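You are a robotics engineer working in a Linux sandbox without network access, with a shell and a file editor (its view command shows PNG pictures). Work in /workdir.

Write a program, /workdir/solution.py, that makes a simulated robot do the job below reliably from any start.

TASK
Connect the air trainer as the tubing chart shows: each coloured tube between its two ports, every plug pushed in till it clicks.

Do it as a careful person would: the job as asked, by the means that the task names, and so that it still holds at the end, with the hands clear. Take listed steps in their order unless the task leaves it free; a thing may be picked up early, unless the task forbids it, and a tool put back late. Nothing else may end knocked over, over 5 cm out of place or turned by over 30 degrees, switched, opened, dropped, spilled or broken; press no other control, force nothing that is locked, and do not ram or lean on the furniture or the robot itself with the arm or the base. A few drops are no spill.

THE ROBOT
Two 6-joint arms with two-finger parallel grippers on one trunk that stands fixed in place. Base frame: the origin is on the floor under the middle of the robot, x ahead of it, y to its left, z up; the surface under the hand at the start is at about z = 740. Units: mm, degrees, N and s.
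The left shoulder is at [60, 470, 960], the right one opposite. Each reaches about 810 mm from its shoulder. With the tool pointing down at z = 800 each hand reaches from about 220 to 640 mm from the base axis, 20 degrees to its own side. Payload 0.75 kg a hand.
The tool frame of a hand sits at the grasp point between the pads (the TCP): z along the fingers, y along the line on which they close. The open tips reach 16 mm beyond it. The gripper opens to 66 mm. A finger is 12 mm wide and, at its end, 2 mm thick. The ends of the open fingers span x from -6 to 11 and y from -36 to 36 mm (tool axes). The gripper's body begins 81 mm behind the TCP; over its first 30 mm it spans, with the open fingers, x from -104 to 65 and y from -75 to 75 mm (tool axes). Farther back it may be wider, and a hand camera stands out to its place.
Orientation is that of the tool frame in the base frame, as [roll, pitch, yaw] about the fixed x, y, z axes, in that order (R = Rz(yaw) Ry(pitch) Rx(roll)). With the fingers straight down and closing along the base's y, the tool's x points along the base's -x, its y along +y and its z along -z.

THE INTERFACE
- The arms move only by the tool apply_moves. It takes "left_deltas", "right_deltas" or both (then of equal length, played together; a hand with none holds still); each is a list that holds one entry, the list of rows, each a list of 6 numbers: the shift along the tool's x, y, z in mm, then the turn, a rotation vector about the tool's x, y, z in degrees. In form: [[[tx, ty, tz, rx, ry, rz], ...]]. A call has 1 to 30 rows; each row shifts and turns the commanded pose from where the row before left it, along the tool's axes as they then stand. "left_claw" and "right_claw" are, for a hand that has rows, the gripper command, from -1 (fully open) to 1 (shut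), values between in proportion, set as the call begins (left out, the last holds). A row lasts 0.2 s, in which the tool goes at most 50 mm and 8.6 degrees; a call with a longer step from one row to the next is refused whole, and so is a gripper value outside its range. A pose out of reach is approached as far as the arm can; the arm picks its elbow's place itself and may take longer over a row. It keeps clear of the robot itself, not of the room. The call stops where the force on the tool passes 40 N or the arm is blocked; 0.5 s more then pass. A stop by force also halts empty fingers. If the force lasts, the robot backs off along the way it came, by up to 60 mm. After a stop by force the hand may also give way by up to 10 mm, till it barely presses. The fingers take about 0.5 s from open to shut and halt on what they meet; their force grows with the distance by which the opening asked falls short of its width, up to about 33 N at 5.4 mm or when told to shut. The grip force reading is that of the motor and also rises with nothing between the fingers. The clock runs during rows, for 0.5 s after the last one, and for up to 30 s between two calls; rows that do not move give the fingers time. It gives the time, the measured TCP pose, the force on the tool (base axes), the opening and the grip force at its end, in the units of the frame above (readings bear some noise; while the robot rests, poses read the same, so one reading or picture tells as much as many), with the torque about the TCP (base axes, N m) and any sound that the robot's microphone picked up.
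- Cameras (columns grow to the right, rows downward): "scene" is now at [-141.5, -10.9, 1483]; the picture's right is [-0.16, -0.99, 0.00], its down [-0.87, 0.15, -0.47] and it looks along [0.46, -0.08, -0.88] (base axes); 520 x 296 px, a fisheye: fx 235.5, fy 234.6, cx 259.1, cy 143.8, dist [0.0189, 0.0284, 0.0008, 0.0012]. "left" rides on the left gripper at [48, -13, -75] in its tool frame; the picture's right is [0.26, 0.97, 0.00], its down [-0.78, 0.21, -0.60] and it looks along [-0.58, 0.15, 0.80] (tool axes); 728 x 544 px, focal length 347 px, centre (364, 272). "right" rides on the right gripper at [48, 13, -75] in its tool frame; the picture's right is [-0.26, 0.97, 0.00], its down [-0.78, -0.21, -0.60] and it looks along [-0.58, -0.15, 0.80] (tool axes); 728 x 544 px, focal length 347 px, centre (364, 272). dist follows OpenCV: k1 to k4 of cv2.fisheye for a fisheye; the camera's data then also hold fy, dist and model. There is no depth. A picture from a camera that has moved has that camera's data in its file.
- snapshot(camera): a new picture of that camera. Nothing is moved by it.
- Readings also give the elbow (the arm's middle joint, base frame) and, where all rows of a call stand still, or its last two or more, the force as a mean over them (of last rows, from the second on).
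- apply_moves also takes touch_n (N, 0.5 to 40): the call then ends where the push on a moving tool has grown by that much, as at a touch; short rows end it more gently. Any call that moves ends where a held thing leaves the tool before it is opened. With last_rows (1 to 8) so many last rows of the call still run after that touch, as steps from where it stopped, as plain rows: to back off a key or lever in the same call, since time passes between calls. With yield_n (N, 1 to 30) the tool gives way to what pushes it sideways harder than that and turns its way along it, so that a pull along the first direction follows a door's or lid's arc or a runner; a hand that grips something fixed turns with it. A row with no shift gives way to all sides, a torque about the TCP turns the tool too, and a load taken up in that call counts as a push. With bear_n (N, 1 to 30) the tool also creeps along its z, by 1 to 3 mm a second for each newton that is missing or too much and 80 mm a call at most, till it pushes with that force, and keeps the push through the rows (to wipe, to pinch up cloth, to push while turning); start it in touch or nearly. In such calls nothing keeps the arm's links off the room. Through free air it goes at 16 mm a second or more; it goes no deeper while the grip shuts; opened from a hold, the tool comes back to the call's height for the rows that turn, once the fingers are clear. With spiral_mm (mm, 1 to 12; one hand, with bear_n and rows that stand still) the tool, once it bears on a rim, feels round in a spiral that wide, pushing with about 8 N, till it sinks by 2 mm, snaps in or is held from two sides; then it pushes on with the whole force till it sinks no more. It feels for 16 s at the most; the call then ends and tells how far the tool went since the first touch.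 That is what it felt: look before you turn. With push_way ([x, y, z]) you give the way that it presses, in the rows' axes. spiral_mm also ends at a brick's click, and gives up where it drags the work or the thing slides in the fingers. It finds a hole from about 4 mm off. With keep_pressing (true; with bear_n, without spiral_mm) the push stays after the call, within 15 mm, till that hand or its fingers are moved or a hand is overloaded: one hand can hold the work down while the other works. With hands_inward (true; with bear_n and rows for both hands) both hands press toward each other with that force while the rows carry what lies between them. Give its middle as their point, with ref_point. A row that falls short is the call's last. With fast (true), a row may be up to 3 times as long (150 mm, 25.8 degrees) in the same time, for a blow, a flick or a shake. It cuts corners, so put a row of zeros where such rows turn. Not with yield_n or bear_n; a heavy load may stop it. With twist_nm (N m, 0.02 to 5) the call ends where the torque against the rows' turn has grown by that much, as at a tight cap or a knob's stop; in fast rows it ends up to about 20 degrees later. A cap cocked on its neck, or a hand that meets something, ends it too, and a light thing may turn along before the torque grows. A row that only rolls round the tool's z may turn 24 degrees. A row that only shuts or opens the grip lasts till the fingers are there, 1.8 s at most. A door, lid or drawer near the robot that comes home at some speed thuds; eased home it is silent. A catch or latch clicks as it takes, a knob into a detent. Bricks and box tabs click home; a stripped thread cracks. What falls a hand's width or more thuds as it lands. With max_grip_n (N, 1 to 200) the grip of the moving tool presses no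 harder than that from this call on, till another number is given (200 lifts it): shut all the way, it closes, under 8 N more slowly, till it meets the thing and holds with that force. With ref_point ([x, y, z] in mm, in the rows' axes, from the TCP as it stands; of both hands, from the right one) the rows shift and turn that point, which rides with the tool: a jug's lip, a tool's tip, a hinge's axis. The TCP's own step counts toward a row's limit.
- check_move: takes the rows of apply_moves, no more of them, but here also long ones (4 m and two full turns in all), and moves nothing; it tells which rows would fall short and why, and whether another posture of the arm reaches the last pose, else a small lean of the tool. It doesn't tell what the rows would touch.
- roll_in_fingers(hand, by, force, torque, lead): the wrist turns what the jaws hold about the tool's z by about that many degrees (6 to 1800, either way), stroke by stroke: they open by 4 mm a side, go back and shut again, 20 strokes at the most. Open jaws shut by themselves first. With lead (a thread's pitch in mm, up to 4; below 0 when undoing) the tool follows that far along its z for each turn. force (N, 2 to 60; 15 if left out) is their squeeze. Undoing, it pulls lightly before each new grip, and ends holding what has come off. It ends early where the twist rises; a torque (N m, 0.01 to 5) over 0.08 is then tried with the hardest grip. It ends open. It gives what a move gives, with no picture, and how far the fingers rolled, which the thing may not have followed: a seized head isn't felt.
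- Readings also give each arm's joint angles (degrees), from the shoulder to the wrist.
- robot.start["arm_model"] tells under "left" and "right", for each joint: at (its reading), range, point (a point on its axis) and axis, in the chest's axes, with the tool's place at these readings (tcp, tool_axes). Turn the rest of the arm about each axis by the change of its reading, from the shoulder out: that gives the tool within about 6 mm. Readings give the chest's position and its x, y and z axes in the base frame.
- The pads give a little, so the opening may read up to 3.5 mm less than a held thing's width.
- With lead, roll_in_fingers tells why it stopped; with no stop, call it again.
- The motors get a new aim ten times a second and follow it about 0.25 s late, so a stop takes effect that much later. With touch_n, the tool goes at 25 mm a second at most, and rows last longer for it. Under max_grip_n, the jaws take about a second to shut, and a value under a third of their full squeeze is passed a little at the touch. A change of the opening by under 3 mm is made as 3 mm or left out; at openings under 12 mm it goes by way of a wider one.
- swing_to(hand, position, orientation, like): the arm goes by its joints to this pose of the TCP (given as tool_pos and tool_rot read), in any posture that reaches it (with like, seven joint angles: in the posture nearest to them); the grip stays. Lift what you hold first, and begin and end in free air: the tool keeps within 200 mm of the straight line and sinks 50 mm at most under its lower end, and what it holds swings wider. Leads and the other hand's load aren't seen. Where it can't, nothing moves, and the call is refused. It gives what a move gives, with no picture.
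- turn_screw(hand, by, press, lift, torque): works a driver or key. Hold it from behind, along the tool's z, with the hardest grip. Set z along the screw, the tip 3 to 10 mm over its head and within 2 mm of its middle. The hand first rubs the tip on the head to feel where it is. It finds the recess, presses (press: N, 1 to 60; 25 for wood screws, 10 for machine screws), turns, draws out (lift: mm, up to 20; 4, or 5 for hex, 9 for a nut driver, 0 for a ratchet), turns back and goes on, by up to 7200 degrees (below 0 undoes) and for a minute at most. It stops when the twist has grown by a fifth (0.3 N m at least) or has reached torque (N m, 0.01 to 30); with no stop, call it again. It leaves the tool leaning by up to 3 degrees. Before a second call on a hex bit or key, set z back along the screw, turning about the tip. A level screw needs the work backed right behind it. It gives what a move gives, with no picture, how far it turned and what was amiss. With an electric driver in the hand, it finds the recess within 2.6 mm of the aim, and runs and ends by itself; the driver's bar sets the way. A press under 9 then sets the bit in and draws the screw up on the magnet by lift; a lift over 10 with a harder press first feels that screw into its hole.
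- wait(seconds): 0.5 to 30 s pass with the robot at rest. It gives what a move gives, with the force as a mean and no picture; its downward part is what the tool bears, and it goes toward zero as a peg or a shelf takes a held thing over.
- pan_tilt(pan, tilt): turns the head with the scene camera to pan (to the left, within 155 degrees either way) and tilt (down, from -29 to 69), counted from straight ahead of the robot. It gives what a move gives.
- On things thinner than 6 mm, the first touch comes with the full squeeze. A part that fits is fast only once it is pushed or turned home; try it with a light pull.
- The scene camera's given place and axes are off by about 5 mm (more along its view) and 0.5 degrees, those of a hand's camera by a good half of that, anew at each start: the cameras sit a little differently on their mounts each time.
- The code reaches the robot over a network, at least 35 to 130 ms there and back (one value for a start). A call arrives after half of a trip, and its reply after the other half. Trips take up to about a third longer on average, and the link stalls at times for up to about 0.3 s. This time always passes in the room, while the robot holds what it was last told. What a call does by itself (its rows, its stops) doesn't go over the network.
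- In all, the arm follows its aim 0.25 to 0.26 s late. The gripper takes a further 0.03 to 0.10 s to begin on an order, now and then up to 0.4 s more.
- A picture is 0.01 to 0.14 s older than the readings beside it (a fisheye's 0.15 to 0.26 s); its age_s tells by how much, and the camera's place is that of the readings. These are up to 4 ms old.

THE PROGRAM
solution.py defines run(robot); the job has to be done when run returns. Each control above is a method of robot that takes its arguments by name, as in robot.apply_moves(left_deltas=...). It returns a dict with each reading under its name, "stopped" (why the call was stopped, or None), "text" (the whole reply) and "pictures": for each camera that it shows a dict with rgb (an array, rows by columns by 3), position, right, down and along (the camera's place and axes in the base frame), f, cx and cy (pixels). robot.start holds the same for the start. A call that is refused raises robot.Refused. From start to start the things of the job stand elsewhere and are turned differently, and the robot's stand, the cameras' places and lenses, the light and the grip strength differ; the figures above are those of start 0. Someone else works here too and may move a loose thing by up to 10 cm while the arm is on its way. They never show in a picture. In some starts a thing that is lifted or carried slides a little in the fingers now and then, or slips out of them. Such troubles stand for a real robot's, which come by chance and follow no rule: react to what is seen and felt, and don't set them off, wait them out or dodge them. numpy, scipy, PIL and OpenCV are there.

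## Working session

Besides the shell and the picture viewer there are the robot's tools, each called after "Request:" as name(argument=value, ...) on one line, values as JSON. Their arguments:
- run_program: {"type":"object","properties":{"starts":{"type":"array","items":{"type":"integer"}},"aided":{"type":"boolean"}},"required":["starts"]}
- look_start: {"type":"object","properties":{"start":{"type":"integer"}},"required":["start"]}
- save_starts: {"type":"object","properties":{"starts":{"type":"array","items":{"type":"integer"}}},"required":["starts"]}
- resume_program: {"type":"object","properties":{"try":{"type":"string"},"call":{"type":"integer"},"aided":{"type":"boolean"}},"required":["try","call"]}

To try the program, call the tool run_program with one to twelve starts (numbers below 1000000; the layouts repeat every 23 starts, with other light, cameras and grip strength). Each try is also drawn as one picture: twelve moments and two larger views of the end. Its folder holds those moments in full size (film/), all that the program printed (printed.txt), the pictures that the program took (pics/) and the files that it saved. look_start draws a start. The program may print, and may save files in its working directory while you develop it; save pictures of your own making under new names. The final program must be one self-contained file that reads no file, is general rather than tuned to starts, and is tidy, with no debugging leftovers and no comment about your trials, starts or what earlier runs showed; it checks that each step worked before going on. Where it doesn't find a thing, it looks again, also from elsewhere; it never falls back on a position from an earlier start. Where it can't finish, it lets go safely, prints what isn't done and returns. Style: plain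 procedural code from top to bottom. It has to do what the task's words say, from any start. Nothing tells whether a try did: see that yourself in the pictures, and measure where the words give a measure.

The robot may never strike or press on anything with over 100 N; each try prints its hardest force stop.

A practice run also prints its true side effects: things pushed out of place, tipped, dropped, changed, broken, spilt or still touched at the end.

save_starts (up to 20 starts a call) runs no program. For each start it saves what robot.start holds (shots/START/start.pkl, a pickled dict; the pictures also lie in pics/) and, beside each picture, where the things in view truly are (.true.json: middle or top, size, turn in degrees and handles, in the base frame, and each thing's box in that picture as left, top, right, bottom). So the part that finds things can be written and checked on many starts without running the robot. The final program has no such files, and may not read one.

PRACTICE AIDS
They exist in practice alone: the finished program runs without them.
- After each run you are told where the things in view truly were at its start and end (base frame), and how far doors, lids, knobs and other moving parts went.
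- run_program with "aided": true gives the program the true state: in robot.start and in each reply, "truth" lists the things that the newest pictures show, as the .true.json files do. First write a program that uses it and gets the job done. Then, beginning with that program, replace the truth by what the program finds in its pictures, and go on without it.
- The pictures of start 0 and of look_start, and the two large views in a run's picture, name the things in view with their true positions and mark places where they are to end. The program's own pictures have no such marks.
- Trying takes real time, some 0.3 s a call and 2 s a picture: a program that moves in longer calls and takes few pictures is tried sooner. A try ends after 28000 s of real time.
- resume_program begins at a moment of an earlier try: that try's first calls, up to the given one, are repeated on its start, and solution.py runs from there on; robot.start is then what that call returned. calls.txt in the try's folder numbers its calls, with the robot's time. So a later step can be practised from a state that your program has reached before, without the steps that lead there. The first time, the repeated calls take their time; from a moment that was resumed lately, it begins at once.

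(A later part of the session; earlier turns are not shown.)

```bash
cd /workdir && cat src/a_head.py src/b_geom.py src/c_move.py
```

```text
"""Connect the air trainer as its tubing chart shows.

Each arm's errors are measured from the rings of the ports, the plugs are found by their colour and
outline, and each plug is carried to its port, lined up by sight and pushed in till it clicks.
Units are mm, degrees and N. A pose is a pair (position, rotation matrix) in the base frame.
"""
import itertools

import cv2
import numpy as np
from scipy import ndimage

HANDS = ("left", "right")
JOINTS = [0, 1, 3, 4, 5, 6]
HAND_LENGTH = 200.0
UPPER_ARM_BEND = 11.24
TRUNK_FRONT = 176.0
NEAREST_LAID = 225.0

# The trainer: its ports in a row from left to right, and how far left of its button each lies.
PORTS = ("AIR SUPPLY 6 bar", "AIR SUPPLY 3 bar", "START VALVE 1", "START VALVE 2", "MAIN VALVE 14",
         "MAIN VALVE 1", "MAIN VALVE 4", "MAIN VALVE 2", "CYLINDER A", "CYLINDER B")
PORT_Y = np.array([159.0, 104.9, 24.8, -26.2, -104.2, -150.2, -196.1, -242.1, -310.0, -415.7])
PORT_HEIGHT = 40.0
RING_RADIUS = 3.75
TABLE_Z = 740.0
CHART = {"red": (0, 5), "green": (1, 2), "yellow": (3, 4), "blue": (6, 8), "orange": (7, 9)}
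ORDER = ("green", "orange", "red", "yellow", "blue")

# A plug: its x runs from the middle of the eight-sided body towards the nipple.
PLUG_RADIUS = 7.5
BODY_END = 13.0
NIPPLE_END = 27.5
FERRULE_END = -21.5
SEATED = 14.7
SHORT_OF_HOME = SEATED - 1.2
PLUGS_APART = 12.0
PICKING_WIDTH = 26.0
TUBE_RADIUS = 3.0
TUBE_LENGTH = {"red": 430.0, "green": 270.0, "yellow": 270.0, "blue": 270.0, "orange": 270.0}
LONGEST_LIFTED = 300.0
TILTS = (13, 21, 28)
AWKWARD = 18.0
HUES = {"red": (-14, 2, 11), "orange": (12, 22, 35), "yellow": (36, 46, 62),
        "green": (115, 138, 160), "blue": (205, 218, 235)}

# From where a tube is looked at: how far behind its plug, how far aside and from what height.
TRACING_VIEWS = ((75, 0, 310), (100, 0, 380), (75, 70, 330), (75, -70, 330))

# What may be wrong: the trainer's place and turn, then for each arm the zeros of its joints and the
# shifts and turns of its base and its camera. SLACK is what is left over in a single picture.
TRAINER_DOUBT = [150.0, 250.0, 2.0, 2.0]
ARM_DOUBT = [1.5, 1.2, 1.8, 3.5, 2.5, 2.0, 3.0, 3.0, 3.0, 0.4, 0.4, 0.4, 0.6, 0.6, 0.8, 0.25, 0.25, 0.25]
DOUBT = np.array(TRAINER_DOUBT + 2 * ARM_DOUBT)
SLACK = np.array([0.35, 0.35, 0.45, 0.08, 0.08, 0.08])
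ERRORS_OF = {"left": slice(4, 22), "right": slice(22, 40)}

# How far each joint's aim must lead it before it slides.
FRICTION = np.array([0.31, 0.75, 0.48, 0.13, 0.14, 0.26])

# The joints' stiffness in N mm for a degree, and the most by which an aim may lead the first joint.
STIFFNESS = np.array([1260.0, 3500.0, 3500.0, 800.0, 1050.0, 190.0])
LONGEST_LEAD = 6.0

DEGREE = np.pi / 180
UP = np.array([0.0, 0.0, 1.0])


# ---------------------------------------------------------------- geometry

def turn(*vector):
    """The rotation matrix of a rotation vector in degrees."""
    return cv2.Rodrigues(np.array(vector, float) * DEGREE)[0]


def turn_vector(rotation):
    return cv2.Rodrigues(rotation)[0][:, 0] / DEGREE


def compose(first, second):
    return first[0] + first[1] @ second[0], first[1] @ second[1]


def invert(pose):
    return -pose[1].T @ pose[0], pose[1].T


def nudge(pose, step):
    """The pose after a shift and a turn about its own origin, both in outer axes."""
    return pose[0] + step[:3], turn(*step[3:]) @ pose[1]


def difference(pose, other):
    """The step that nudges the other pose onto this one."""
    return np.r_[pose[0] - other[0], turn_vector(pose[1] @ other[1].T)]


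def shifted(pose, x=0.0, y=0.0, z=0.0):
    return pose[0] + np.array([x, y, z]), pose[1]


def place(pose, points):
    return np.asarray(points, float) @ pose[1].T + pose[0]


def square_up(matrix):
    left, _, right = np.linalg.svd(matrix)
    return left @ right


def tool_turn(heading, tilt, roll=0.0):
    """Fingers down, tilted so that they point towards the heading, then rolled about the heading."""
    return turn(0, 0, heading) @ turn(roll, 0, 0) @ turn(0, -tilt, 0) @ np.diag([-1.0, 1.0, -1.0])


def heading_of(pose):
    return np.arctan2(pose[1][1, 0], pose[1][0, 0]) / DEGREE


def wrap(angle):
    return (angle + 180) % 360 - 180


# ---------------------------------------------------------------- the arms' geometry

def chain(arm, angles):
    """The tool's pose at these joint angles, with the axis of each joint and a point on it."""
    rotation, shift = np.eye(3), arm["chest"]
    axes, points = np.empty((6, 3)), np.empty((6, 3))
    for k in range(6):
        axis, point = arm["axes"][k], arm["points"][k]
        axes[k], points[k] = rotation @ axis, rotation @ point + shift
        rotation = rotation @ cv2.Rodrigues(axis * ((angles[k] - arm["zero"][k]) * DEGREE))[0]
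        shift = points[k] - rotation @ point
    return compose((shift, rotation), arm["tool"]), axes, points


def twists(axes, points, position):
    """How a frame at this position shifts and turns for one degree about each of the axes."""
    return np.vstack([np.cross(axes, position - points).T * DEGREE, axes.T])


def solve_joints(arm, pose, angles):
    """The joint angles near the given ones that read as this pose."""
    weight = np.array([1.0, 1.0, 1.0, 3.0, 3.0, 3.0])
    for _ in range(25):
        tool, axes, points = chain(arm, angles)
        miss = difference(pose, tool) * weight
        if np.abs(miss).max() < 0.02:
            break
        slope = twists(axes, points, tool[0]) * weight[:, None]
        step = np.linalg.solve(slope.T @ slope + 1e-3 * np.eye(6), slope.T @ miss)
        angles = angles + step * min(1.0, 20 / np.abs(step).max())
    return angles


def base_error(arm, errors):
    """The transform from where the arm's base is said to be to where it is."""
    rotation = turn(*errors[9:12])
    return arm["shoulder"] + errors[6:9] - rotation @ arm["shoulder"], rotation


def true_tool(job, hand, angles):
    arm, errors = job[hand], job["errors"][ERRORS_OF[hand]]
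    return compose(base_error(arm, errors), chain(arm, angles + errors[:6])[0])


def posture(job, hand, pose):
    """The joint angles for a true pose, with the elbow up and the wrist bent down. None if out of reach."""
    arm = job[hand]
    pose = compose(invert(base_error(arm, job["errors"][ERRORS_OF[hand]])), pose)
    upper, fore = np.linalg.norm(arm["points"][[2, 4]] - arm["points"][[1, 2]], axis=1)
    x, y, z = pose[0] - HAND_LENGTH * pose[1][:, 2] - arm["shoulder"]
    far = np.sqrt(x * x + y * y + z * z)
    if not 150 < far < upper + fore - 3:
        return None
    swing, slope = np.arctan2(y, x) / DEGREE, np.arccos(z / far) / DEGREE
    shoulder = slope - np.arccos((upper ** 2 + far ** 2 - fore ** 2) / (2 * upper * far)) / DEGREE - UPPER_ARM_BEND
    forearm = slope + np.arccos((fore ** 2 + far ** 2 - upper ** 2) / (2 * fore * far)) / DEGREE
    wrist = (turn(0, 0, swing) @ turn(0, forearm, 0)).T @ pose[1]
    roll, bend, spin = np.array([np.arctan2(wrist[1, 2], wrist[0, 2]), np.arccos(min(wrist[2, 2], 1.0)),
                                 np.arctan2(wrist[2, 1], -wrist[2, 0])]) / DEGREE
    way = np.sign(arm["axes"][0][2])
    return np.array([way * swing, shoulder, forearm - shoulder, way * roll, bend, way * spin])


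def strain(job, hand, pose):
    """How awkward a true pose is for an arm: 0 when easy, infinite near its limits or a straight wrist."""
    angles = posture(job, hand, pose)
    if angles is None:
        return np.inf
    _, shoulder, elbow, roll, bend, spin = angles - job["errors"][ERRORS_OF[hand]][:6]
    excess = np.array([(shoulder - 54) / 13, (55 - elbow) / 25, (elbow - 135) / 20, (abs(roll) - 60) / 60,
                       (28 - bend) / 18, (bend - 105) / 15, (abs(spin) - 140) / 28])
    return np.inf if excess.max() > 1 else 6 * np.sum(np.maximum(excess, 0) ** 2)


def joints_for(job, hand, pose):
    """The joint readings at which the tool truly has this pose."""
    arm, errors = job[hand], job["errors"][ERRORS_OF[hand]]
    angles = posture(job, hand, pose)
    if angles is None:
        raise RuntimeError(f"the {hand} arm can't reach {np.round(pose[0])}")
    return solve_joints(arm, compose(invert(base_error(arm, errors)), pose), angles) - errors[:6]


def true_camera(job, errors, view):
    """A view's camera pose under these errors, and how it changes with each of them."""
    arm, own = job[view["hand"]], errors[ERRORS_OF[view["hand"]]]
    tool, axes, points = chain(arm, view["angles"] + own[:6])
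    tool = compose(base_error(arm, own), tool)
    camera = compose(tool, nudge(arm["mount"], own[12:]))
    shift = np.eye(6, 3)
    slope = np.zeros((6, len(errors)))
    slope[:, ERRORS_OF[view["hand"]]] = np.hstack([
        twists(axes, points, camera[0]), shift, twists(np.eye(3), points[1], camera[0]),
        shift @ tool[1], np.roll(shift, 3, axis=0) @ tool[1]])
    return camera, slope


def read_tool(reply, hand):
    roll, pitch, yaw = reply[hand + "_tool_rot"]
    return np.array(reply[hand + "_tool_pos"], float), turn(0, 0, yaw) @ turn(0, pitch, 0) @ turn(roll, 0, 0)


def read_camera(picture):
    axes = np.array([picture["right"], picture["down"], picture["along"]], float).T
    return np.array(picture["position"], float), square_up(axes)


def describe_arm(start, hand):
    model = start["arm_model"][hand]
    axes = np.array(model["axis"], float)[JOINTS]
    tool = read_tool(start, hand)
    mount = compose(invert(tool), read_camera(start["pictures"][hand]))
    zero = np.array(model["at"], float)[JOINTS]
    arm = {"chest": np.array(start["chest position"], float), "zero": zero,
           "axes": axes / np.linalg.norm(axes, axis=1, keepdims=True), "points": np.array(model["point"], float)[JOINTS],
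           "tool": (np.array(model["tcp"], float), square_up(np.array(model["tool_axes"], float).T)),
           "read_mount": mount, "mount": mount, "drift": np.zeros(6), "opening": start[hand + "_grip_width"],
           "parked": False, "load": None}
    arm["shoulder"] = arm["chest"] + arm["points"][1]
    arm["aim"] = arm["angles"] = solve_joints(arm, tool, zero)
    return arm


# ---------------------------------------------------------------- moving

def take_readings(job, reply):
    job["clicks"] += any(sound in str(reply.get("heard")) for sound in ("snap", "click"))
    for hand in HANDS:
        arm = job[hand]
        rough = np.array(reply[hand + "_joint angles"], float)[JOINTS]
        arm["angles"] = solve_joints(arm, read_tool(reply, hand), rough)
        arm["opening"] = reply[hand + "_grip_width"]
        arm["force"] = np.array(reply[hand + "_force"], float)


def tool_pose(job, hand):
    return true_tool(job, hand, job[hand]["angles"])


def rows_between(arm, start, end, stride):
    """The rows that take the joints' aims evenly from start to end, each about a stride long at most."""
    count = int(np.abs(end - start).max() / 9) + 1
    while True:
        poses = [chain(arm, angles)[0] for angles in np.linspace(start, end, count + 1)]
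        steps = [compose(invert(pose), following) for pose, following in zip(poses, poses[1:])]
        rows = np.array([np.r_[shift, turn_vector(rotation)] for shift, rotation in steps])
        excess = (np.linalg.norm(rows.reshape(-1, 2, 3), axis=2) / [stride, 8.0]).max()
        if excess <= 1:
            return rows.tolist()
        count = int(count * excess) + 1


def send_aims(job, hand, aims, stride=40.0, opening=None):
    """Command the joints through these aims. Tells whether they got through."""
    arm = job[hand]
    rows = []
    for aim in aims:
        rows += rows_between(arm, arm["aim"], aim, stride)
        arm["aim"] = aim
    claw = {} if opening is None else {hand + "_claw": float(np.clip(1 - opening / 33, -1, 1))}
    for first in range(0, len(rows), 30):
        reply = job["robot"].apply_moves(**{hand + "_deltas": [rows[first:first + 30]]}, **claw)
        take_readings(job, reply)
        if reply["stopped"]:
            arm["aim"], arm["drift"] = arm["angles"], np.zeros(6)
            return False
        if "out of reach" in reply["text"]:
            arm["aim"] = arm["angles"] + arm["drift"]
            return False
    return True


def move(job, hand, *poses, stride=40.0, opening=None, free=True):
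    """Take the tool through these true poses, with each joint's aim leading it by its friction.

    What a move through free air misses by is learnt for the next ones. Tells if it got through."""
    arm = job[hand]
    angles = arm["angles"]
    lead, aims = arm["aim"] - angles - arm["drift"], []
    for pose in poses:
        last, angles = angles, joints_for(job, hand, pose)
        sliding = np.clip(np.abs(angles - last) / 0.12, 0, 1)
        lead = sliding * np.sign(angles - last) * FRICTION + (1 - sliding) * np.clip(lead, -0.8 * FRICTION, 0.8 * FRICTION)
        aims.append(angles + lead + arm["drift"])
    if not send_aims(job, hand, aims, stride, opening):
        return False
    if free:
        arm["drift"] = np.clip(arm["drift"] + 0.35 * sliding * np.clip(angles - arm["angles"], -1, 1), -1.8, 1.8)
    return True


def set_fingers(job, hand, opening):
    send_aims(job, hand, [job[hand]["aim"]], opening=opening)


def side_of(hand):
    return 1 if hand == "left" else -1


def rise(job, hand, height):
    """Go straight up to this height over the table, leaning towards the shoulder if the arm is too short."""
    position, rotation = tool_pose(job, hand)
    for lean in (0.0, 0.02, 0.05, 0.1):
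        pose = np.r_[(position + lean * (job[hand]["shoulder"] - position))[:2], table_height(job) + height], rotation
        if pose[0][2] > position[2] + 10 and posture(job, hand, pose) is not None:
            move(job, hand, pose, stride=25.0)
            return


def park(job, hand):
    """Take a hand up and out of the other one's way."""
    if not job[hand]["parked"]:
        rise(job, hand, 130.0)
        move(job, hand, (np.array([400.0, 450.0 * side_of(hand), 1000.0]), tool_turn(0, -5)))
        job[hand]["parked"] = True


def travel(job, hand, *poses, opening=None):
    """Take an empty hand to these poses over everything that is on the table."""
    park(job, HANDS[hand == "left"])
    job[hand]["parked"] = False
    for height in (110.0, 170.0):
        if np.linalg.norm(difference(poses[0], tool_pose(job, hand))[[0, 1, 5]]) > 25:
            rise(job, hand, height)
        if move(job, hand, *poses, opening=opening):
            return
    raise RuntimeError(f"the {hand} hand was stopped on its way")
```

```bash
cd /workdir && cat src/d_see.py src/e_survey.py
```

```text
# ---------------------------------------------------------------- pictures

def make_view(job, hand, picture):
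    arm = job[hand]
    read = compose(read_camera(picture), invert(arm["read_mount"]))
    view = {"hand": hand, "rgb": np.asarray(picture["rgb"], np.float32), "opening": arm["opening"],
            "lens": (picture["f"], np.array([picture["cx"], picture["cy"]]) - 0.5), "layers": {},
            "angles": solve_joints(arm, read, arm["angles"])}
    view["grey"] = view["rgb"].mean(axis=2)
    view["camera"] = true_camera(job, job["errors"], view)[0]
    return view


def snapshot(job, hand):
    return make_view(job, hand, job["robot"].snapshot(camera=hand)["pictures"][hand])


def project(lens, camera, points):
    local = (points - camera[0]) @ camera[1]
    return local[..., :2] / np.maximum(local[..., 2:], 1.0) * lens[0] + lens[1]


def pixel_slope(lens, camera, points):
    """How the pixels of these points change as the camera is nudged: points by 2 by 6."""
    here = project(lens, camera, points)
    return np.stack([(project(lens, nudge(camera, step), points) - here) / 0.01 for step in 0.01 * np.eye(6)], -1)


def hit_plane(view, pixels, point, normal):
    """Where the rays through these pixels meet a plane, and their depths there."""
    flat = (np.asarray(pixels, float) - view["lens"][1]) / view["lens"][0]
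    rays = np.concatenate([flat, np.ones_like(flat[..., :1])], -1) @ view["camera"][1].T
    depth = (point - view["camera"][0]) @ normal / (rays @ normal + 1e-9)
    return view["camera"][0] + rays * depth[..., None], depth


def sample(image, pixels, outside=0.0):
    pixels = np.asarray(pixels, np.float32)
    return cv2.remap(image, pixels[..., 0], pixels[..., 1], cv2.INTER_LINEAR, borderValue=outside)


def outline(pixels, spacing):
    """Spots along the hull of these corners: their weights for each corner, and the outward normals."""
    hull = cv2.convexHull(pixels.astype(np.float32), returnPoints=False)[:, 0]
    weights, normals = [], []
    for first, second in zip(hull, np.roll(hull, -1)):
        along = pixels[second] - pixels[first]
        length = np.hypot(*along)
        if length > 1.5:
            count = max(1, int(length / spacing))
            block = np.zeros((count, len(pixels)))
            block[:, second] = (np.arange(count) + 0.5) / count
            block[:, first] = 1 - block[:, second]
            weights.append(block)
            normals += [[along[1] / length, -along[0] / length]] * count
    return (np.vstack(weights), np.array(normals)) if weights else (np.zeros((0, len(pixels))), np.zeros((0, 2)))


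def in_hull(corners, pixels, margin):
    hull = cv2.convexHull(corners.astype(np.float32))
    return np.array([cv2.pointPolygonTest(hull, (float(u), float(v)), True) > -margin for u, v in pixels], bool)


# ---------------------------------------------------------------- the fingers

def finger_corners(opening, side, length=28.0):
    """The corners of the end of one finger, in the tool's frame."""
    corners = []
    for back in (0.0, length):
        inner = opening / 2 + 0.09 * back
        outer = inner + 1.7 + 0.35 * back
        corners += [(-1.9 - 0.35 * back, side * inner, 15.5 - back), (8.05 + 0.28 * back, side * inner, 15.5 - back),
                    (-1.9 - 0.175 * back, side * outer, 15.5 - back), (8.05 + 0.2 * back, side * outer, 15.5 - back)]
    return np.array(corners)


def measure_mount(job, hand, views):
    """Find where the camera sits on the hand, from the edges of the open fingers."""
    given = job[hand]["read_mount"]
    doubt = np.array([2.5, 2.5, 3.5, 0.1, 0.1, 0.1])
    found = np.zeros(6)
    for reach in (24, 24, 16, 12, 8, 6, 4, 4):
        mount = nudge(given, found)
        matrix, pull = np.diag(doubt ** -2), -found / doubt ** 2
        offsets = np.arange(-reach, reach + 0.1, 0.25)
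        for view, side in itertools.product(views, (1, -1)):
            image = cv2.GaussianBlur(view["grey"] if reach < 6 else 100 * np.log(view["grey"] + 25), (0, 0), 1.0)
            corners = finger_corners(view["opening"], side)
            weights, normals = outline(project(view["lens"], mount, corners), 4.0)
            real = weights[:, :4].any(axis=1)
            points, normals = weights[real] @ corners, normals[real]
            across = sample(image, project(view["lens"], mount, points)[:, None] + normals[:, None] * offsets[:, None])
            rise = across[:, 8:] - across[:, :-8]
            miss = offsets[4:-4][rise.argmax(axis=1)]
            weight = (rise.max(axis=1) > 15) / (1 + (4 * miss / reach) ** 2)
            slope = np.einsum("ni,nij->nj", normals, pixel_slope(view["lens"], mount, points))
            matrix += slope.T @ (slope * weight[:, None])
            pull += slope.T @ (weight * miss)
        found += np.linalg.solve(matrix, pull)
    job[hand]["mount"] = nudge(given, found)


# ---------------------------------------------------------------- the ports, and the arms' errors

def trainer_pose(errors):
    """The trainer's frame: on the line of the ports, level with the button, with x into the ports."""
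    return np.array([520.0, 150.0, TABLE_Z + PORT_HEIGHT]) + errors[:3], turn(0, 0, errors[3])


def port_points(errors):
    return place(trainer_pose(errors), np.outer(PORT_Y, [0, 1, 0]))


def ring_match(image, radius):
    """How much each pixel looks like the middle of a thin bright ring in a dark collar."""
    steps = np.arange(-int(1.8 * radius), int(1.8 * radius) + 1)
    distance = np.hypot(*np.meshgrid(steps, steps)) / radius
    collar = (distance < 1.75).astype(np.float32)
    ring = np.exp(-0.5 * ((distance - 1) / 0.14) ** 2)
    ring = (ring - np.average(ring, weights=collar)) * collar
    total, squares = cv2.filter2D(image, -1, collar), cv2.filter2D(image ** 2, -1, collar)
    spread = np.maximum(squares - total ** 2 / collar.sum(), 0) + 4 * collar.sum()
    return cv2.filter2D(image, -1, ring / np.linalg.norm(ring)) / np.sqrt(spread)


def find_rings(view, pose, half_width, half_height, scales, least=0.72):
    """The pixels of the rings that show in a rectangle on the y-z plane of this pose."""
    grain = 0.4
    across, up = np.arange(-half_width, half_width, grain), np.arange(-half_height, half_height, grain)
    grid = np.stack(np.broadcast_arrays(0.0, across[None], up[:, None]), -1)
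    flat = cv2.GaussianBlur(sample(view["grey"], project(view["lens"], view["camera"], place(pose, grid))), (0, 0), 0.8)
    match = np.max([ring_match(flat, scale * RING_RADIUS / grain) for scale in scales], axis=0)
    peaks = (match == ndimage.maximum_filter(match, 25)) & (match > least)
    pixels = []
    for row, column in np.argwhere(peaks[1:-1, 1:-1]):
        near = match[row:row + 3, column:column + 3]
        fine = [0.5 * (a - c) / min(a - 2 * b + c, -1e-6) for a, b, c in (near[1], near[:, 1])]
        spot = grid[row + 1, column + 1] + grain * np.r_[0, fine]
        pixels.append(project(view["lens"], view["camera"], place(pose, spot)))
    return np.array(pixels).reshape(-1, 2)


def predict_rings(job, errors, view, ports):
    """The pixels of these ports' rings, how they change with the errors, and their own scatter."""
    camera, camera_slope = true_camera(job, errors, view)
    points = port_points(errors)[ports]
    by_camera = pixel_slope(view["lens"], camera, points)
    slope = by_camera @ camera_slope
    slope[..., :3] = -by_camera[..., :3]
    slope[..., 3] = -np.einsum("nij,nj->ni", by_camera[..., :3], np.cross(UP, points - trainer_pose(errors)[0])) * DEGREE
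    slack = by_camera.reshape(-1, 6) * SLACK
    scatter = slack @ slack.T + 0.3 ** 2 * np.eye(len(slack))
    return project(view["lens"], camera, points), slope.reshape(len(slack), -1), scatter


def fit_errors(job, sightings, errors, rounds):
    """The errors that best explain the rings seen, their covariance and the misfit that is left."""
    for _ in range(rounds):
        matrix, pull, misfit = np.diag(DOUBT ** -2), -errors / DOUBT ** 2, np.sum((errors / DOUBT) ** 2)
        for sighting in sightings:
            pixels, slope, scatter = predict_rings(job, errors, sighting, sighting["ports"])
            miss = (sighting["pixels"] - pixels).ravel()
            weight = np.linalg.inv(scatter)
            size = miss @ weight @ miss
            if rounds == 1:
                weight /= max(1.0, size / (3 * len(miss)))
            matrix += slope.T @ weight @ slope
            pull += slope.T @ weight @ miss
            misfit += size
        errors = errors + np.linalg.solve(matrix, pull)
    return errors, np.linalg.inv(matrix), misfit


def make_sighting(view, ports, pixels):
    return {"hand": view["hand"], "angles": view["angles"], "lens": view["lens"],
            "ports": np.array(ports), "pixels": np.array(pixels)}


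def name_rings(job, view, pixels):
    """The longest match of the rings, taken from left to right, with the spacing of the ports."""
    trainer = trainer_pose(job["errors"])
    spots = (hit_plane(view, pixels, trainer[0], trainer[1][:, 0])[0] - trainer[0]) @ trainer[1]
    order = np.argsort(-spots[:, 1])
    pixels, spots = pixels[order], spots[order]
    matches = set()
    for rings in itertools.combinations(range(len(pixels)), 3):
        ends = spots[list(rings)]
        line = np.polyfit(ends[:, 1], ends[:, 2], 1)
        on_line = np.abs(np.polyval(line, spots[:, 1]) - spots[:, 2]) < 2
        if not on_line[list(rings)].all():
            continue
        for ports in itertools.combinations(range(len(PORTS)), 3):
            along = PORT_Y[list(ports)]
            gain, offset, bend = np.linalg.solve(np.c_[ends[:, 1], np.ones(3), -ends[:, 1] * along], along)
            if 0.6 < gain < 1.6 and abs(bend) < 1e-3:
                gaps = np.abs(((gain * spots[:, 1] + offset) / (1 + bend * spots[:, 1]))[:, None] - PORT_Y)
                good = np.flatnonzero(on_line & (gaps.min(axis=1) < 1.5))
                matches.add((tuple(good), tuple(gaps.argmin(axis=1)[good])))
    for rings, ports in sorted(matches, key=lambda match: -len(match[0]))[:6]:
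        if len(rings) >= 5:
            sighting = make_sighting(view, ports, pixels[list(rings)])
            sightings = job["sightings"] + [sighting]
            errors, spread, misfit = fit_errors(job, sightings, job["errors"], 6)
            if misfit < 40 + 5 * sum(len(each["ports"]) for each in sightings):
                job.update(errors=errors, spread=spread, sightings=sightings)
                return True
    return False


def find_trainer(job, view):
    """Look for the whole row of ports in a view, knowing only roughly where it stands."""
    middle, rotation = trainer_pose(job["errors"])
    window = np.array([middle[0], view["camera"][0][1], middle[2]]), rotation
    pixels = find_rings(view, window, 400, 90, (0.72, 0.85, 1.0, 1.17, 1.37), 0.68)
    return 5 <= len(pixels) <= 16 and name_rings(job, view, pixels)


def follow_rings(job, view):
    """Find the rings of the free ports near where they are expected and refine the errors by them."""
    trainer, points = trainer_pose(job["errors"]), port_points(job["errors"])
    expected, slope, scatter = predict_rings(job, job["errors"], view, np.arange(len(PORTS)))
    scatter = scatter + slope @ job["spread"] @ slope.T
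    found = {}
    for port, point in enumerate(points):
        ray = point - view["camera"][0]
        inside = np.all((expected[port] > 8) & (expected[port] < np.array(view["grey"].shape[::-1]) - 8))
        if inside and port not in job["filled"] and ray @ trainer[1][:, 0] > 0.45 * np.linalg.norm(ray):
            pixels = find_rings(view, (point, trainer[1]), 22, 22, (1.0,), 0.8)
            if len(pixels) == 1:
                found[port] = pixels[0]
    while found:
        ports = list(found)
        rows = np.ravel([(2 * port, 2 * port + 1) for port in ports])
        weight = np.linalg.inv(scatter[np.ix_(rows, rows)])
        surprise = weight @ (np.array(list(found.values())) - expected[ports]).ravel() / np.sqrt(np.diag(weight))
        if np.abs(surprise).max() < 6:
            job["sightings"].append(make_sighting(view, ports, list(found.values())))
            for _ in range(2):
                job["errors"], job["spread"], _ = fit_errors(job, job["sightings"], job["errors"], 1)
            view["camera"] = true_camera(job, job["errors"], view)[0]
            break
        del found[ports[np.abs(surprise).argmax() // 2]]
    view["rings"] = found


def look(job, hand):
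    view = snapshot(job, hand)
    follow_rings(job, view)
    return view


# ---------------------------------------------------------------- the plugs

def octagons(*sections):
    """The corners of eight-sided sections of a plug, each given as (x, radius across the flats)."""
    angles = (22.5 + 45 * np.arange(8)) * DEGREE
    return np.vstack([np.c_[np.full(8, x), np.cos(angles), np.sin(angles)] * [1, 1.082 * radius, 1.082 * radius]
                      for x, radius in sections])


BODY = octagons((-BODY_END, 6.5), (1 - BODY_END, PLUG_RADIUS), (BODY_END - 1, PLUG_RADIUS), (BODY_END, 6.5))
FERRULE = octagons((-BODY_END, 4.6), (FERRULE_END, 3.2), (FERRULE_END - 8, 3.0))
NIPPLE = octagons((BODY_END, 3.0), (NIPPLE_END, 3.0))

# Points of a lying plug with weights: its colour shows on the body and the tube, and not round the body.
PATTERN = np.array([(x, y, z, weight / len(xs) / len(ys)) for xs, ys, z, weight in (
    ((-10, -5, 0, 5, 10), (-5, 0, 5), 0, 1.0), ((-24, -28, -32), (0,), -1.5, 0.5), ((-10, 0, 10), (-10, 10), 0, -0.3),
    ((19, 24), (-5, 0, 5), 0, -0.3), ((-18,), (-6, 6), 0, -0.2)) for x in xs for y in ys])


def colour_layers(view, colour):
    """Where a view shows this colour, how strongly, and the same mask blurred."""
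    if "hsv" not in view:
        rgb = cv2.GaussianBlur(view["rgb"], (0, 0), 0.8) / 255
        some = rgb[::4, ::4].reshape(-1, 3)
        cast = some[(np.ptp(some, axis=1) < 0.25 * some.max(axis=1)) & (some.max(axis=1) < 0.95)].mean(axis=0)
        view["hsv"] = cv2.cvtColor(rgb * cast.mean() / cast, cv2.COLOR_RGB2HSV)
    if colour not in view["layers"]:
        low, middle, high = HUES[colour]
        hue, saturation, value = cv2.split(view["hsv"])
        tinted = ((hue - low) % 360 <= high - low) & (value > 0.12)
        mask = tinted & (saturation > 0.36)
        beside = cv2.dilate(mask.astype(np.uint8), np.ones((31, 31), np.uint8)) > 0
        mask |= tinted & beside & (saturation > 0.2) & (saturation * value > 0.07)
        strength = view["rgb"] @ np.cos((middle - np.array([0, 120, 240])) * DEGREE).astype(np.float32)
        mask = mask.astype(np.float32)
        view["layers"][colour] = mask, strength, cv2.GaussianBlur(mask, (0, 0), 2.5)
    return view["layers"][colour]


def colour_share(view, colour, points):
    """How well each of these points lies in the middle of something of this colour."""
    return sample(colour_layers(view, colour)[2], project(view["lens"], view["camera"], points))


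def colour_edges(view, colour, pixels, normals, reach):
< truncated lines 299-315 >
...ls = outline(project(lens, camera, place(plug, BODY)), 2.5)
    points = weights @ BODY
    pixels = project(lens, camera, place(plug, points))
    hidden = np.any((pixels < 5) | (pixels > np.array(view["grey"].shape[::-1]) - 5), axis=1)
    ahead = (camera[0] - plug[0]) @ plug[1][:, 0]
    if abs(ahead) > BODY_END:
        hidden |= in_hull(project(lens, camera, place(plug, NIPPLE if ahead > 0 else FERRULE)), pixels, 1.0)
    for side in [np.sign(mount[0][1])] if held else (1, -1):
        hidden |= in_hull(project(lens, mount, finger_corners(view["opening"], side, 60.0)), pixels, 2.0)
    return points[~hidden], normals[~hidden], 1 - hidden.mean() if len(hidden) else 0.0


def fit_plug(job, view, colour, guess, doubt, reaches=(8, 6, 4, 3, 3), held=False):
    """Fit a plug's outline to a view; doubt is in the plug's own axes.

    Returns its pose, the share of its visible outline that matches, and the share that is visible."""
    found, doubt = np.zeros(6), np.array(doubt, float)
    for reach in reaches:
        plug = compose(guess, (found[:3], turn(*found[3:])))
        points, normals, visible = visible_outline(job, view, plug, held)
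        if len(points) < 8:
            return plug, 0.0, visible
        camera = compose(invert(guess), view["camera"])
        pixels = project(view["lens"], view["camera"], place(plug, points))
        miss = np.nan_to_num(colour_edges(view, colour, pixels, normals, reach), nan=1e3)
        moved = [project(view["lens"], camera, place((step[:3], turn(*step[3:])), points))
                 for step in found + 0.01 * np.eye(6)]
        slope = np.einsum("ni,jni->nj", normals, (np.array(moved) - pixels) / 0.01)
        weight = (miss < 100) / (1 + (3.5 * miss / reach) ** 2) * (3 / reach) ** 2
        found += np.linalg.solve(slope.T @ (slope * weight[:, None]) + np.diag(doubt ** -2),
                                 slope.T @ (weight * miss) - found / doubt ** 2)
    return compose(guess, (found[:3], turn(*found[3:]))), np.mean(np.abs(miss) < 1.3), visible


def overlap(view, colour, plug):
    """The share of a plug's silhouette that shows this colour."""
    corners = project(view["lens"], view["camera"], place(plug, BODY))
    hull = cv2.convexHull(np.round(corners).astype(np.int32))
    left, top, width, height = cv2.boundingRect(hull)
    if max(width, height) > 400:
        return 0.0
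    shape = cv2.fillConvexPoly(np.zeros((height, width), np.uint8), hull - (left, top), 1)
    pixels = np.argwhere(shape)[:, ::-1] + (left, top)
    return sample(colour_layers(view, colour)[0], pixels[None, ::1 + len(pixels) // 2000]).mean()


def tube_behind(view, colour, plug):
    """How well a view shows the colour broken by a plug's ferrule and going on behind it as the tube."""
    grid = np.stack(np.broadcast_arrays(FERRULE_END - np.arange(-7.0, 12.0)[:, None], np.arange(-3.0, 3.1)[None], 1.0), -1)
    shown = sample(colour_layers(view, colour)[0], project(view["lens"], view["camera"], place(plug, grid)))
    return shown[9:].max(axis=1).mean() * (shown[:9, 2:5].mean(axis=1).min() < 0.5)


def table_height(job):
    return trainer_pose(job["errors"])[0][2] - PORT_HEIGHT


def at_port(job, port, depth, roll):
    """A plug's pose on a port's axis, with its tip so deep in the port."""
    rotation = trainer_pose(job["errors"])[1]
    return port_points(job["errors"])[port] + rotation[:, 0] * (depth - NIPPLE_END), rotation @ turn(roll, 0, 0)


def seated_plugs(job, colour):
    return [at_port(job, port, SEATED, 0) for port in CHART[colour] if port in job["filled"]]


def plug_seeds(job, view, colour):
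    """Points at a lying plug's height, in the open, where a view shows this colour as thick as a plug's body."""
    thickness = cv2.distanceTransform(colour_layers(view, colour)[0].astype(np.uint8), cv2.DIST_L2, 5)
    pixels = np.argwhere(thickness > 3)[:, ::-1]
    points, depth = hit_plane(view, pixels, UP * (table_height(job) + PLUG_RADIUS), UP)
    radius = thickness[pixels[:, 1], pixels[:, 0]] * depth / view["lens"][0] / PLUG_RADIUS
    x, y, _ = place(invert(trainer_pose(job["errors"])), points).T
    good = (radius > 0.62) & (radius < 2.2) & (x < np.where((PORT_Y[-1] - 130 < y) & (y < PORT_Y[0] + 50), 0, 150))
    good &= (points[:, 0] > 150) & (np.abs(points[:, 1]) < 720)
    good &= np.linalg.norm(points - view["camera"][0], axis=1) < 480
    for point, _ in seated_plugs(job, colour):
        apart = np.linalg.norm(pixels - project(view["lens"], view["camera"], point), axis=1)
        good &= apart > 15 * view["lens"][0] / np.linalg.norm(point - view["camera"][0])
    return np.unique(np.round(points[good] / [1.5, 1.5, 0.1]), axis=0) * [1.5, 1.5, 0.1]


def find_plugs(job, view, colour):
    """The loose plugs of one colour in a view, each as (pose, how well it is seen)."""
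    seeds = plug_seeds(job, view, colour)
    if len(seeds) == 0:
        return []
    turns = [turn(0, 0, heading) for heading in range(0, 360, 10)]
    fits = np.stack([colour_share(view, colour, seeds[:, None] + PATTERN[:, :3] @ each.T) @ PATTERN[:, 3]
                     for each in turns], axis=1)
    plugs = []
    for _ in range(6):
        seed, heading = np.unravel_index(fits.argmax(), fits.shape)
        if fits[seed, heading] < 0.55:
            break
        fits[np.linalg.norm(seeds - seeds[seed], axis=1) < PLUGS_APART] = 0
        plug = fit_plug(job, view, colour, (seeds[seed], turns[heading]), (6, 6, 3, 5, 6, 20))[0]
        back = plug[0], plug[1] @ turn(0, 0, 180)
        behind = [tube_behind(view, colour, pose) for pose in (plug, back)]
        plug, match, visible = fit_plug(job, view, colour, (plug, back)[int(behind[1] > behind[0])],
                                        (6, 6, 3, 5, 6, 20), (3, 3))
        apart = all(np.linalg.norm(plug[0] - other[0]) > PLUGS_APART for other, _ in plugs)
        if apart and match > 0.5 and visible > 0.4 and overlap(view, colour, plug) > 0.55:
            plugs.append((plug, match * visible * (0.3 + abs(behind[0] - behind[1]))))
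    return plugs


# ---------------------------------------------------------------- the tubes

def trace_tube(job, view, colour, plug, height, length):
    """Poses 4 mm apart along a plug's tube, taken to lie at this height, as far as it shows or till a seated plug."""
    points = [place(plug, [FERRULE_END, 0, 0])] + [each[0] for each in seated_plugs(job, colour)]
    start, *ends = hit_plane(view, project(view["lens"], view["camera"], np.array(points)), UP * (table_height(job) + height), UP)[0]
    kinks, bends = (each.ravel() for each in np.meshgrid(np.arange(-20.0, 21, 4), np.arange(-6.0, 7)))
    path = [(start, turn(0, 0, heading_of(plug) + 180))]
    while 4 * len(path) <= length and all(np.linalg.norm(path[-1][0] - end) > 16 for end in ends):
        headings = heading_of(path[-1]) + kinks[:, None] + bends[:, None] * np.arange(24)
        steps = 2 * np.stack([np.cos(headings * DEGREE), np.sin(headings * DEGREE), 0 * headings], -1)
        arcs = path[-1][0] + steps.cumsum(axis=1)
        shares = colour_share(view, colour, arcs)
        fits = np.maximum(shares[:, :12].mean(axis=1), shares.mean(axis=1))
        best = np.argmax(fits - (kinks / 80) ** 2 - (bends / 25) ** 2)
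        if fits[best] < 0.25:
            break
        path.append((arcs[best, 1], turn(0, 0, headings[best, 1])))
    return path


def locate_stretch(job, views, colour, stretch):
    """Where two close views show a traced stretch of tube: its shift sideways and its height over the table."""
    middle, rotation = stretch[len(stretch) // 2]
    aside, height = np.meshgrid(np.arange(-28, 28.1, 0.5), np.arange(-15.0, 70, 2))
    shifts = np.outer(aside, rotation[:, 1]) + np.outer(table_height(job) + height - middle[2], UP)
    points = shifts[:, None] + [spot[0] for spot in stretch]
    fits = np.min([colour_share(view, colour, points).mean(axis=1) for view in views], axis=0).reshape(aside.shape)
    best = np.argmax(ndimage.gaussian_filter(fits, (1.5, 4)) - (aside / 60) ** 2 - np.abs(height - TUBE_RADIUS) / 800)
    return (aside.flat[best] * rotation[:, 1], height.flat[best]) if fits.flat[best] > 0.35 else None


def other_tubes(view, colour, points):
    """Whether a view shows a tube of another colour at each of these points."""
    pixels = project(view["lens"], view["camera"], points).reshape(1, -1, 2)
    covered = sum(sample(colour_layers(view, other)[0], pixels) for other in CHART if other != colour)
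    return covered.reshape(points.shape[:-1]) > 0.5


def cover(view, colour, plug):
    """The share of a plug's body that lies under other tubes, which the fingers would catch along with it."""
    top = [(x, y, 3) for x in range(-13, 14) for y in (-5, -2.5, 0, 2.5, 5)]
    return other_tubes(view, colour, place(plug, top)).mean()


def under_own_tube(view, colour, plug):
    """Whether the other end of a plug's own tube lies over its nipple."""
    return colour_share(view, colour, place(plug, [[(x, 0, 2) for x in range(20, 28)]])).max() > 0.8


def crossings(view, colour, path):
    """The steps of a traced tube at which it goes in under another tube."""
    covered = other_tubes(view, colour, np.array([point for point, _ in path]))
    return np.flatnonzero(np.diff(covered.astype(int), prepend=0) > 0)


def clutter(view, colour, point, depth, width):
    """The share of the table round a point that a view shows covered by tubes of other colours."""
    across = np.stack(np.meshgrid(np.linspace(-1.6, 1.6, 41), np.linspace(-1.6, 1.6, 41), 0.0), -1)[:, :, 0]
    covered = other_tubes(view, colour, point + across * [depth, width, 0])
    return np.average(covered, weights=np.exp(-np.sum(across ** 2, axis=-1)))


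# ---------------------------------------------------------------- getting to know the place

def get_bearings(job):
    """Measure the cameras' mounts, find the trainer and learn the errors of both arms."""
    for hand in HANDS:
        side = side_of(hand)
        views = [make_view(job, hand, job["robot"].start["pictures"][hand])]
        for y in (380, 220):
            travel(job, hand, (np.array([370.0, side * y, 900.0]), tool_turn(0, -5)))
            views.append(snapshot(job, hand))
        measure_mount(job, hand, views)
        for x, y, z, tilt, heading in ((330, 130, 880, 45, 0), (380, 90, 860, 45, 0), (300, 60, 900, 50, -10),
                                       (350, 200, 880, 45, -15), (400, 150, 880, 40, -10)):
            travel(job, hand, (np.array([x, 30 + side * y, z], float), tool_turn(side * heading, tilt)), opening=0)
            if find_trainer(job, snapshot(job, hand)):
                break
        else:
            raise RuntimeError("the trainer's ports aren't in sight")
        outer = port_points(job["errors"])[::side][0]
        for share, back, up, tilt, heading in ((0.0, 130, 70, 30, 0), (0.0, 90, 140, 5, -20), (0.4, 70, 50, 22, 10),
                                               (0.7, 150, 130, 10, 15), (0.9, 120, 60, 15, -15)):
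            position = np.array([outer[0] - back, 40 * side + share * (outer[1] - 40 * side), outer[2] + up])
            for step in range(8):
                pose = position + step * np.array([-10, 10 * side, 0]), tool_turn(side * heading, tilt)
                if strain(job, hand, pose) < 6:
                    travel(job, hand, pose, opening=66)
                    look(job, hand)
                    break


def overlook(job, point, height):
    """A picture of this spot on the table from about this height, by the hand that has it easiest."""
    choices = []
    for hand, heading, tilt, share in itertools.product(HANDS, (0, -30, 30), (-12, 0, 12, 24), (1.0, 0.8)):
        rotation = tool_turn(heading, tilt)
        sight = rotation @ [-0.22, 0.0, 1.0]
        camera = np.r_[point[:2], table_height(job)] + sight / sight[2] * height * share
        pose = camera - rotation @ job[hand]["mount"][0], rotation
        cost = strain(job, hand, pose) + abs(heading) / 20 + (tilt + 12) / 18 + 5 * (1 - share) + job[hand]["parked"]
        choices.append((cost, hand, pose))
    cost, hand, pose = min(choices, key=lambda choice: choice[0])
    if cost == np.inf:
        return None
    travel(job, hand, pose, opening=20)
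    return look(job, hand)


def note_view(job, view):
    """Keep where a view shows loose plugs, unless they were seen better before."""
    for colour in CHART:
        for plug, quality in find_plugs(job, view, colour) if open_ports(job, colour) else ():
            noted = job["plugs"][colour]
            same = [np.linalg.norm(note["plug"][0] - plug[0]) < PLUGS_APART for note in noted]
            if all(quality > note["quality"] for note in itertools.compress(noted, same)):
                noted = [note for note, replaced in zip(noted, same) if not replaced]
                noted.append({"plug": level(plug), "quality": quality, "covered": cover(view, colour, level(plug)) > 0.1})
                job["plugs"][colour] = sorted(noted, key=lambda note: -note["quality"])


def find_loose(job, colour):
    """Look over the table, first where they were last, till the loose plugs of a tube are seen."""
    wanted, front = len(open_ports(job, colour)), trainer_pose(job["errors"])[0][0]
    hints = job["hints"][colour] + [note["plug"][0] for note in job["plugs"][colour]]
    middle = hints[0] if hints else port_points(job["errors"])[list(CHART[colour])].mean(axis=0)
    spots = [np.array([x, y, 0.0]) for x in np.arange(front - 70, 200, -110) for y in (-520, -320, -110, 110, 320, 520)]
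    spots.sort(key=lambda spot: np.linalg.norm((spot - middle)[:2] * [1.5, 1]))
    job["plugs"][colour], job["hints"][colour], doubted = [], [], []
    for spot in hints[:3] + spots:
        height = 320.0
        while spot is not None:
            view = overlook(job, spot, height)
            if view is not None:
                note_view(job, view)
                show(job, view, colour, 'find')  # DEBUG
            unsure = [note["plug"][0] for note in job["plugs"][colour][:wanted] if note["quality"] < 0.6
                      and all(np.linalg.norm(note["plug"][0] - other) > 20 for other in doubted)]
            spot, height = unsure[0] if unsure else None, 230.0
            doubted += unsure[:1]
        if sum(note["quality"] > 0.3 for note in job["plugs"][colour]) >= wanted:
            break
    found = job["plugs"][colour][:wanted]
    job["covered"] += [note["plug"][0] for note in found if note["covered"]]
    return [note["plug"] for note in found]


def open_ports(job, colour):
    return [port for port in CHART[colour] if port not in job["filled"]]


def new_job(robot):
    job = {"robot": robot, "errors": np.zeros(len(DOUBT)), "spread": np.diag(DOUBT ** 2), "sightings": [],
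           "clicks": 0, "failures": [], "covered": [], "filled": set(), "unsure": set()}
    for notes in ("plugs", "hints", "tries"):
        job[notes] = {colour: [] for colour in CHART}
    for hand in HANDS:
        job[hand] = describe_arm(robot.start, hand)
    return job
```

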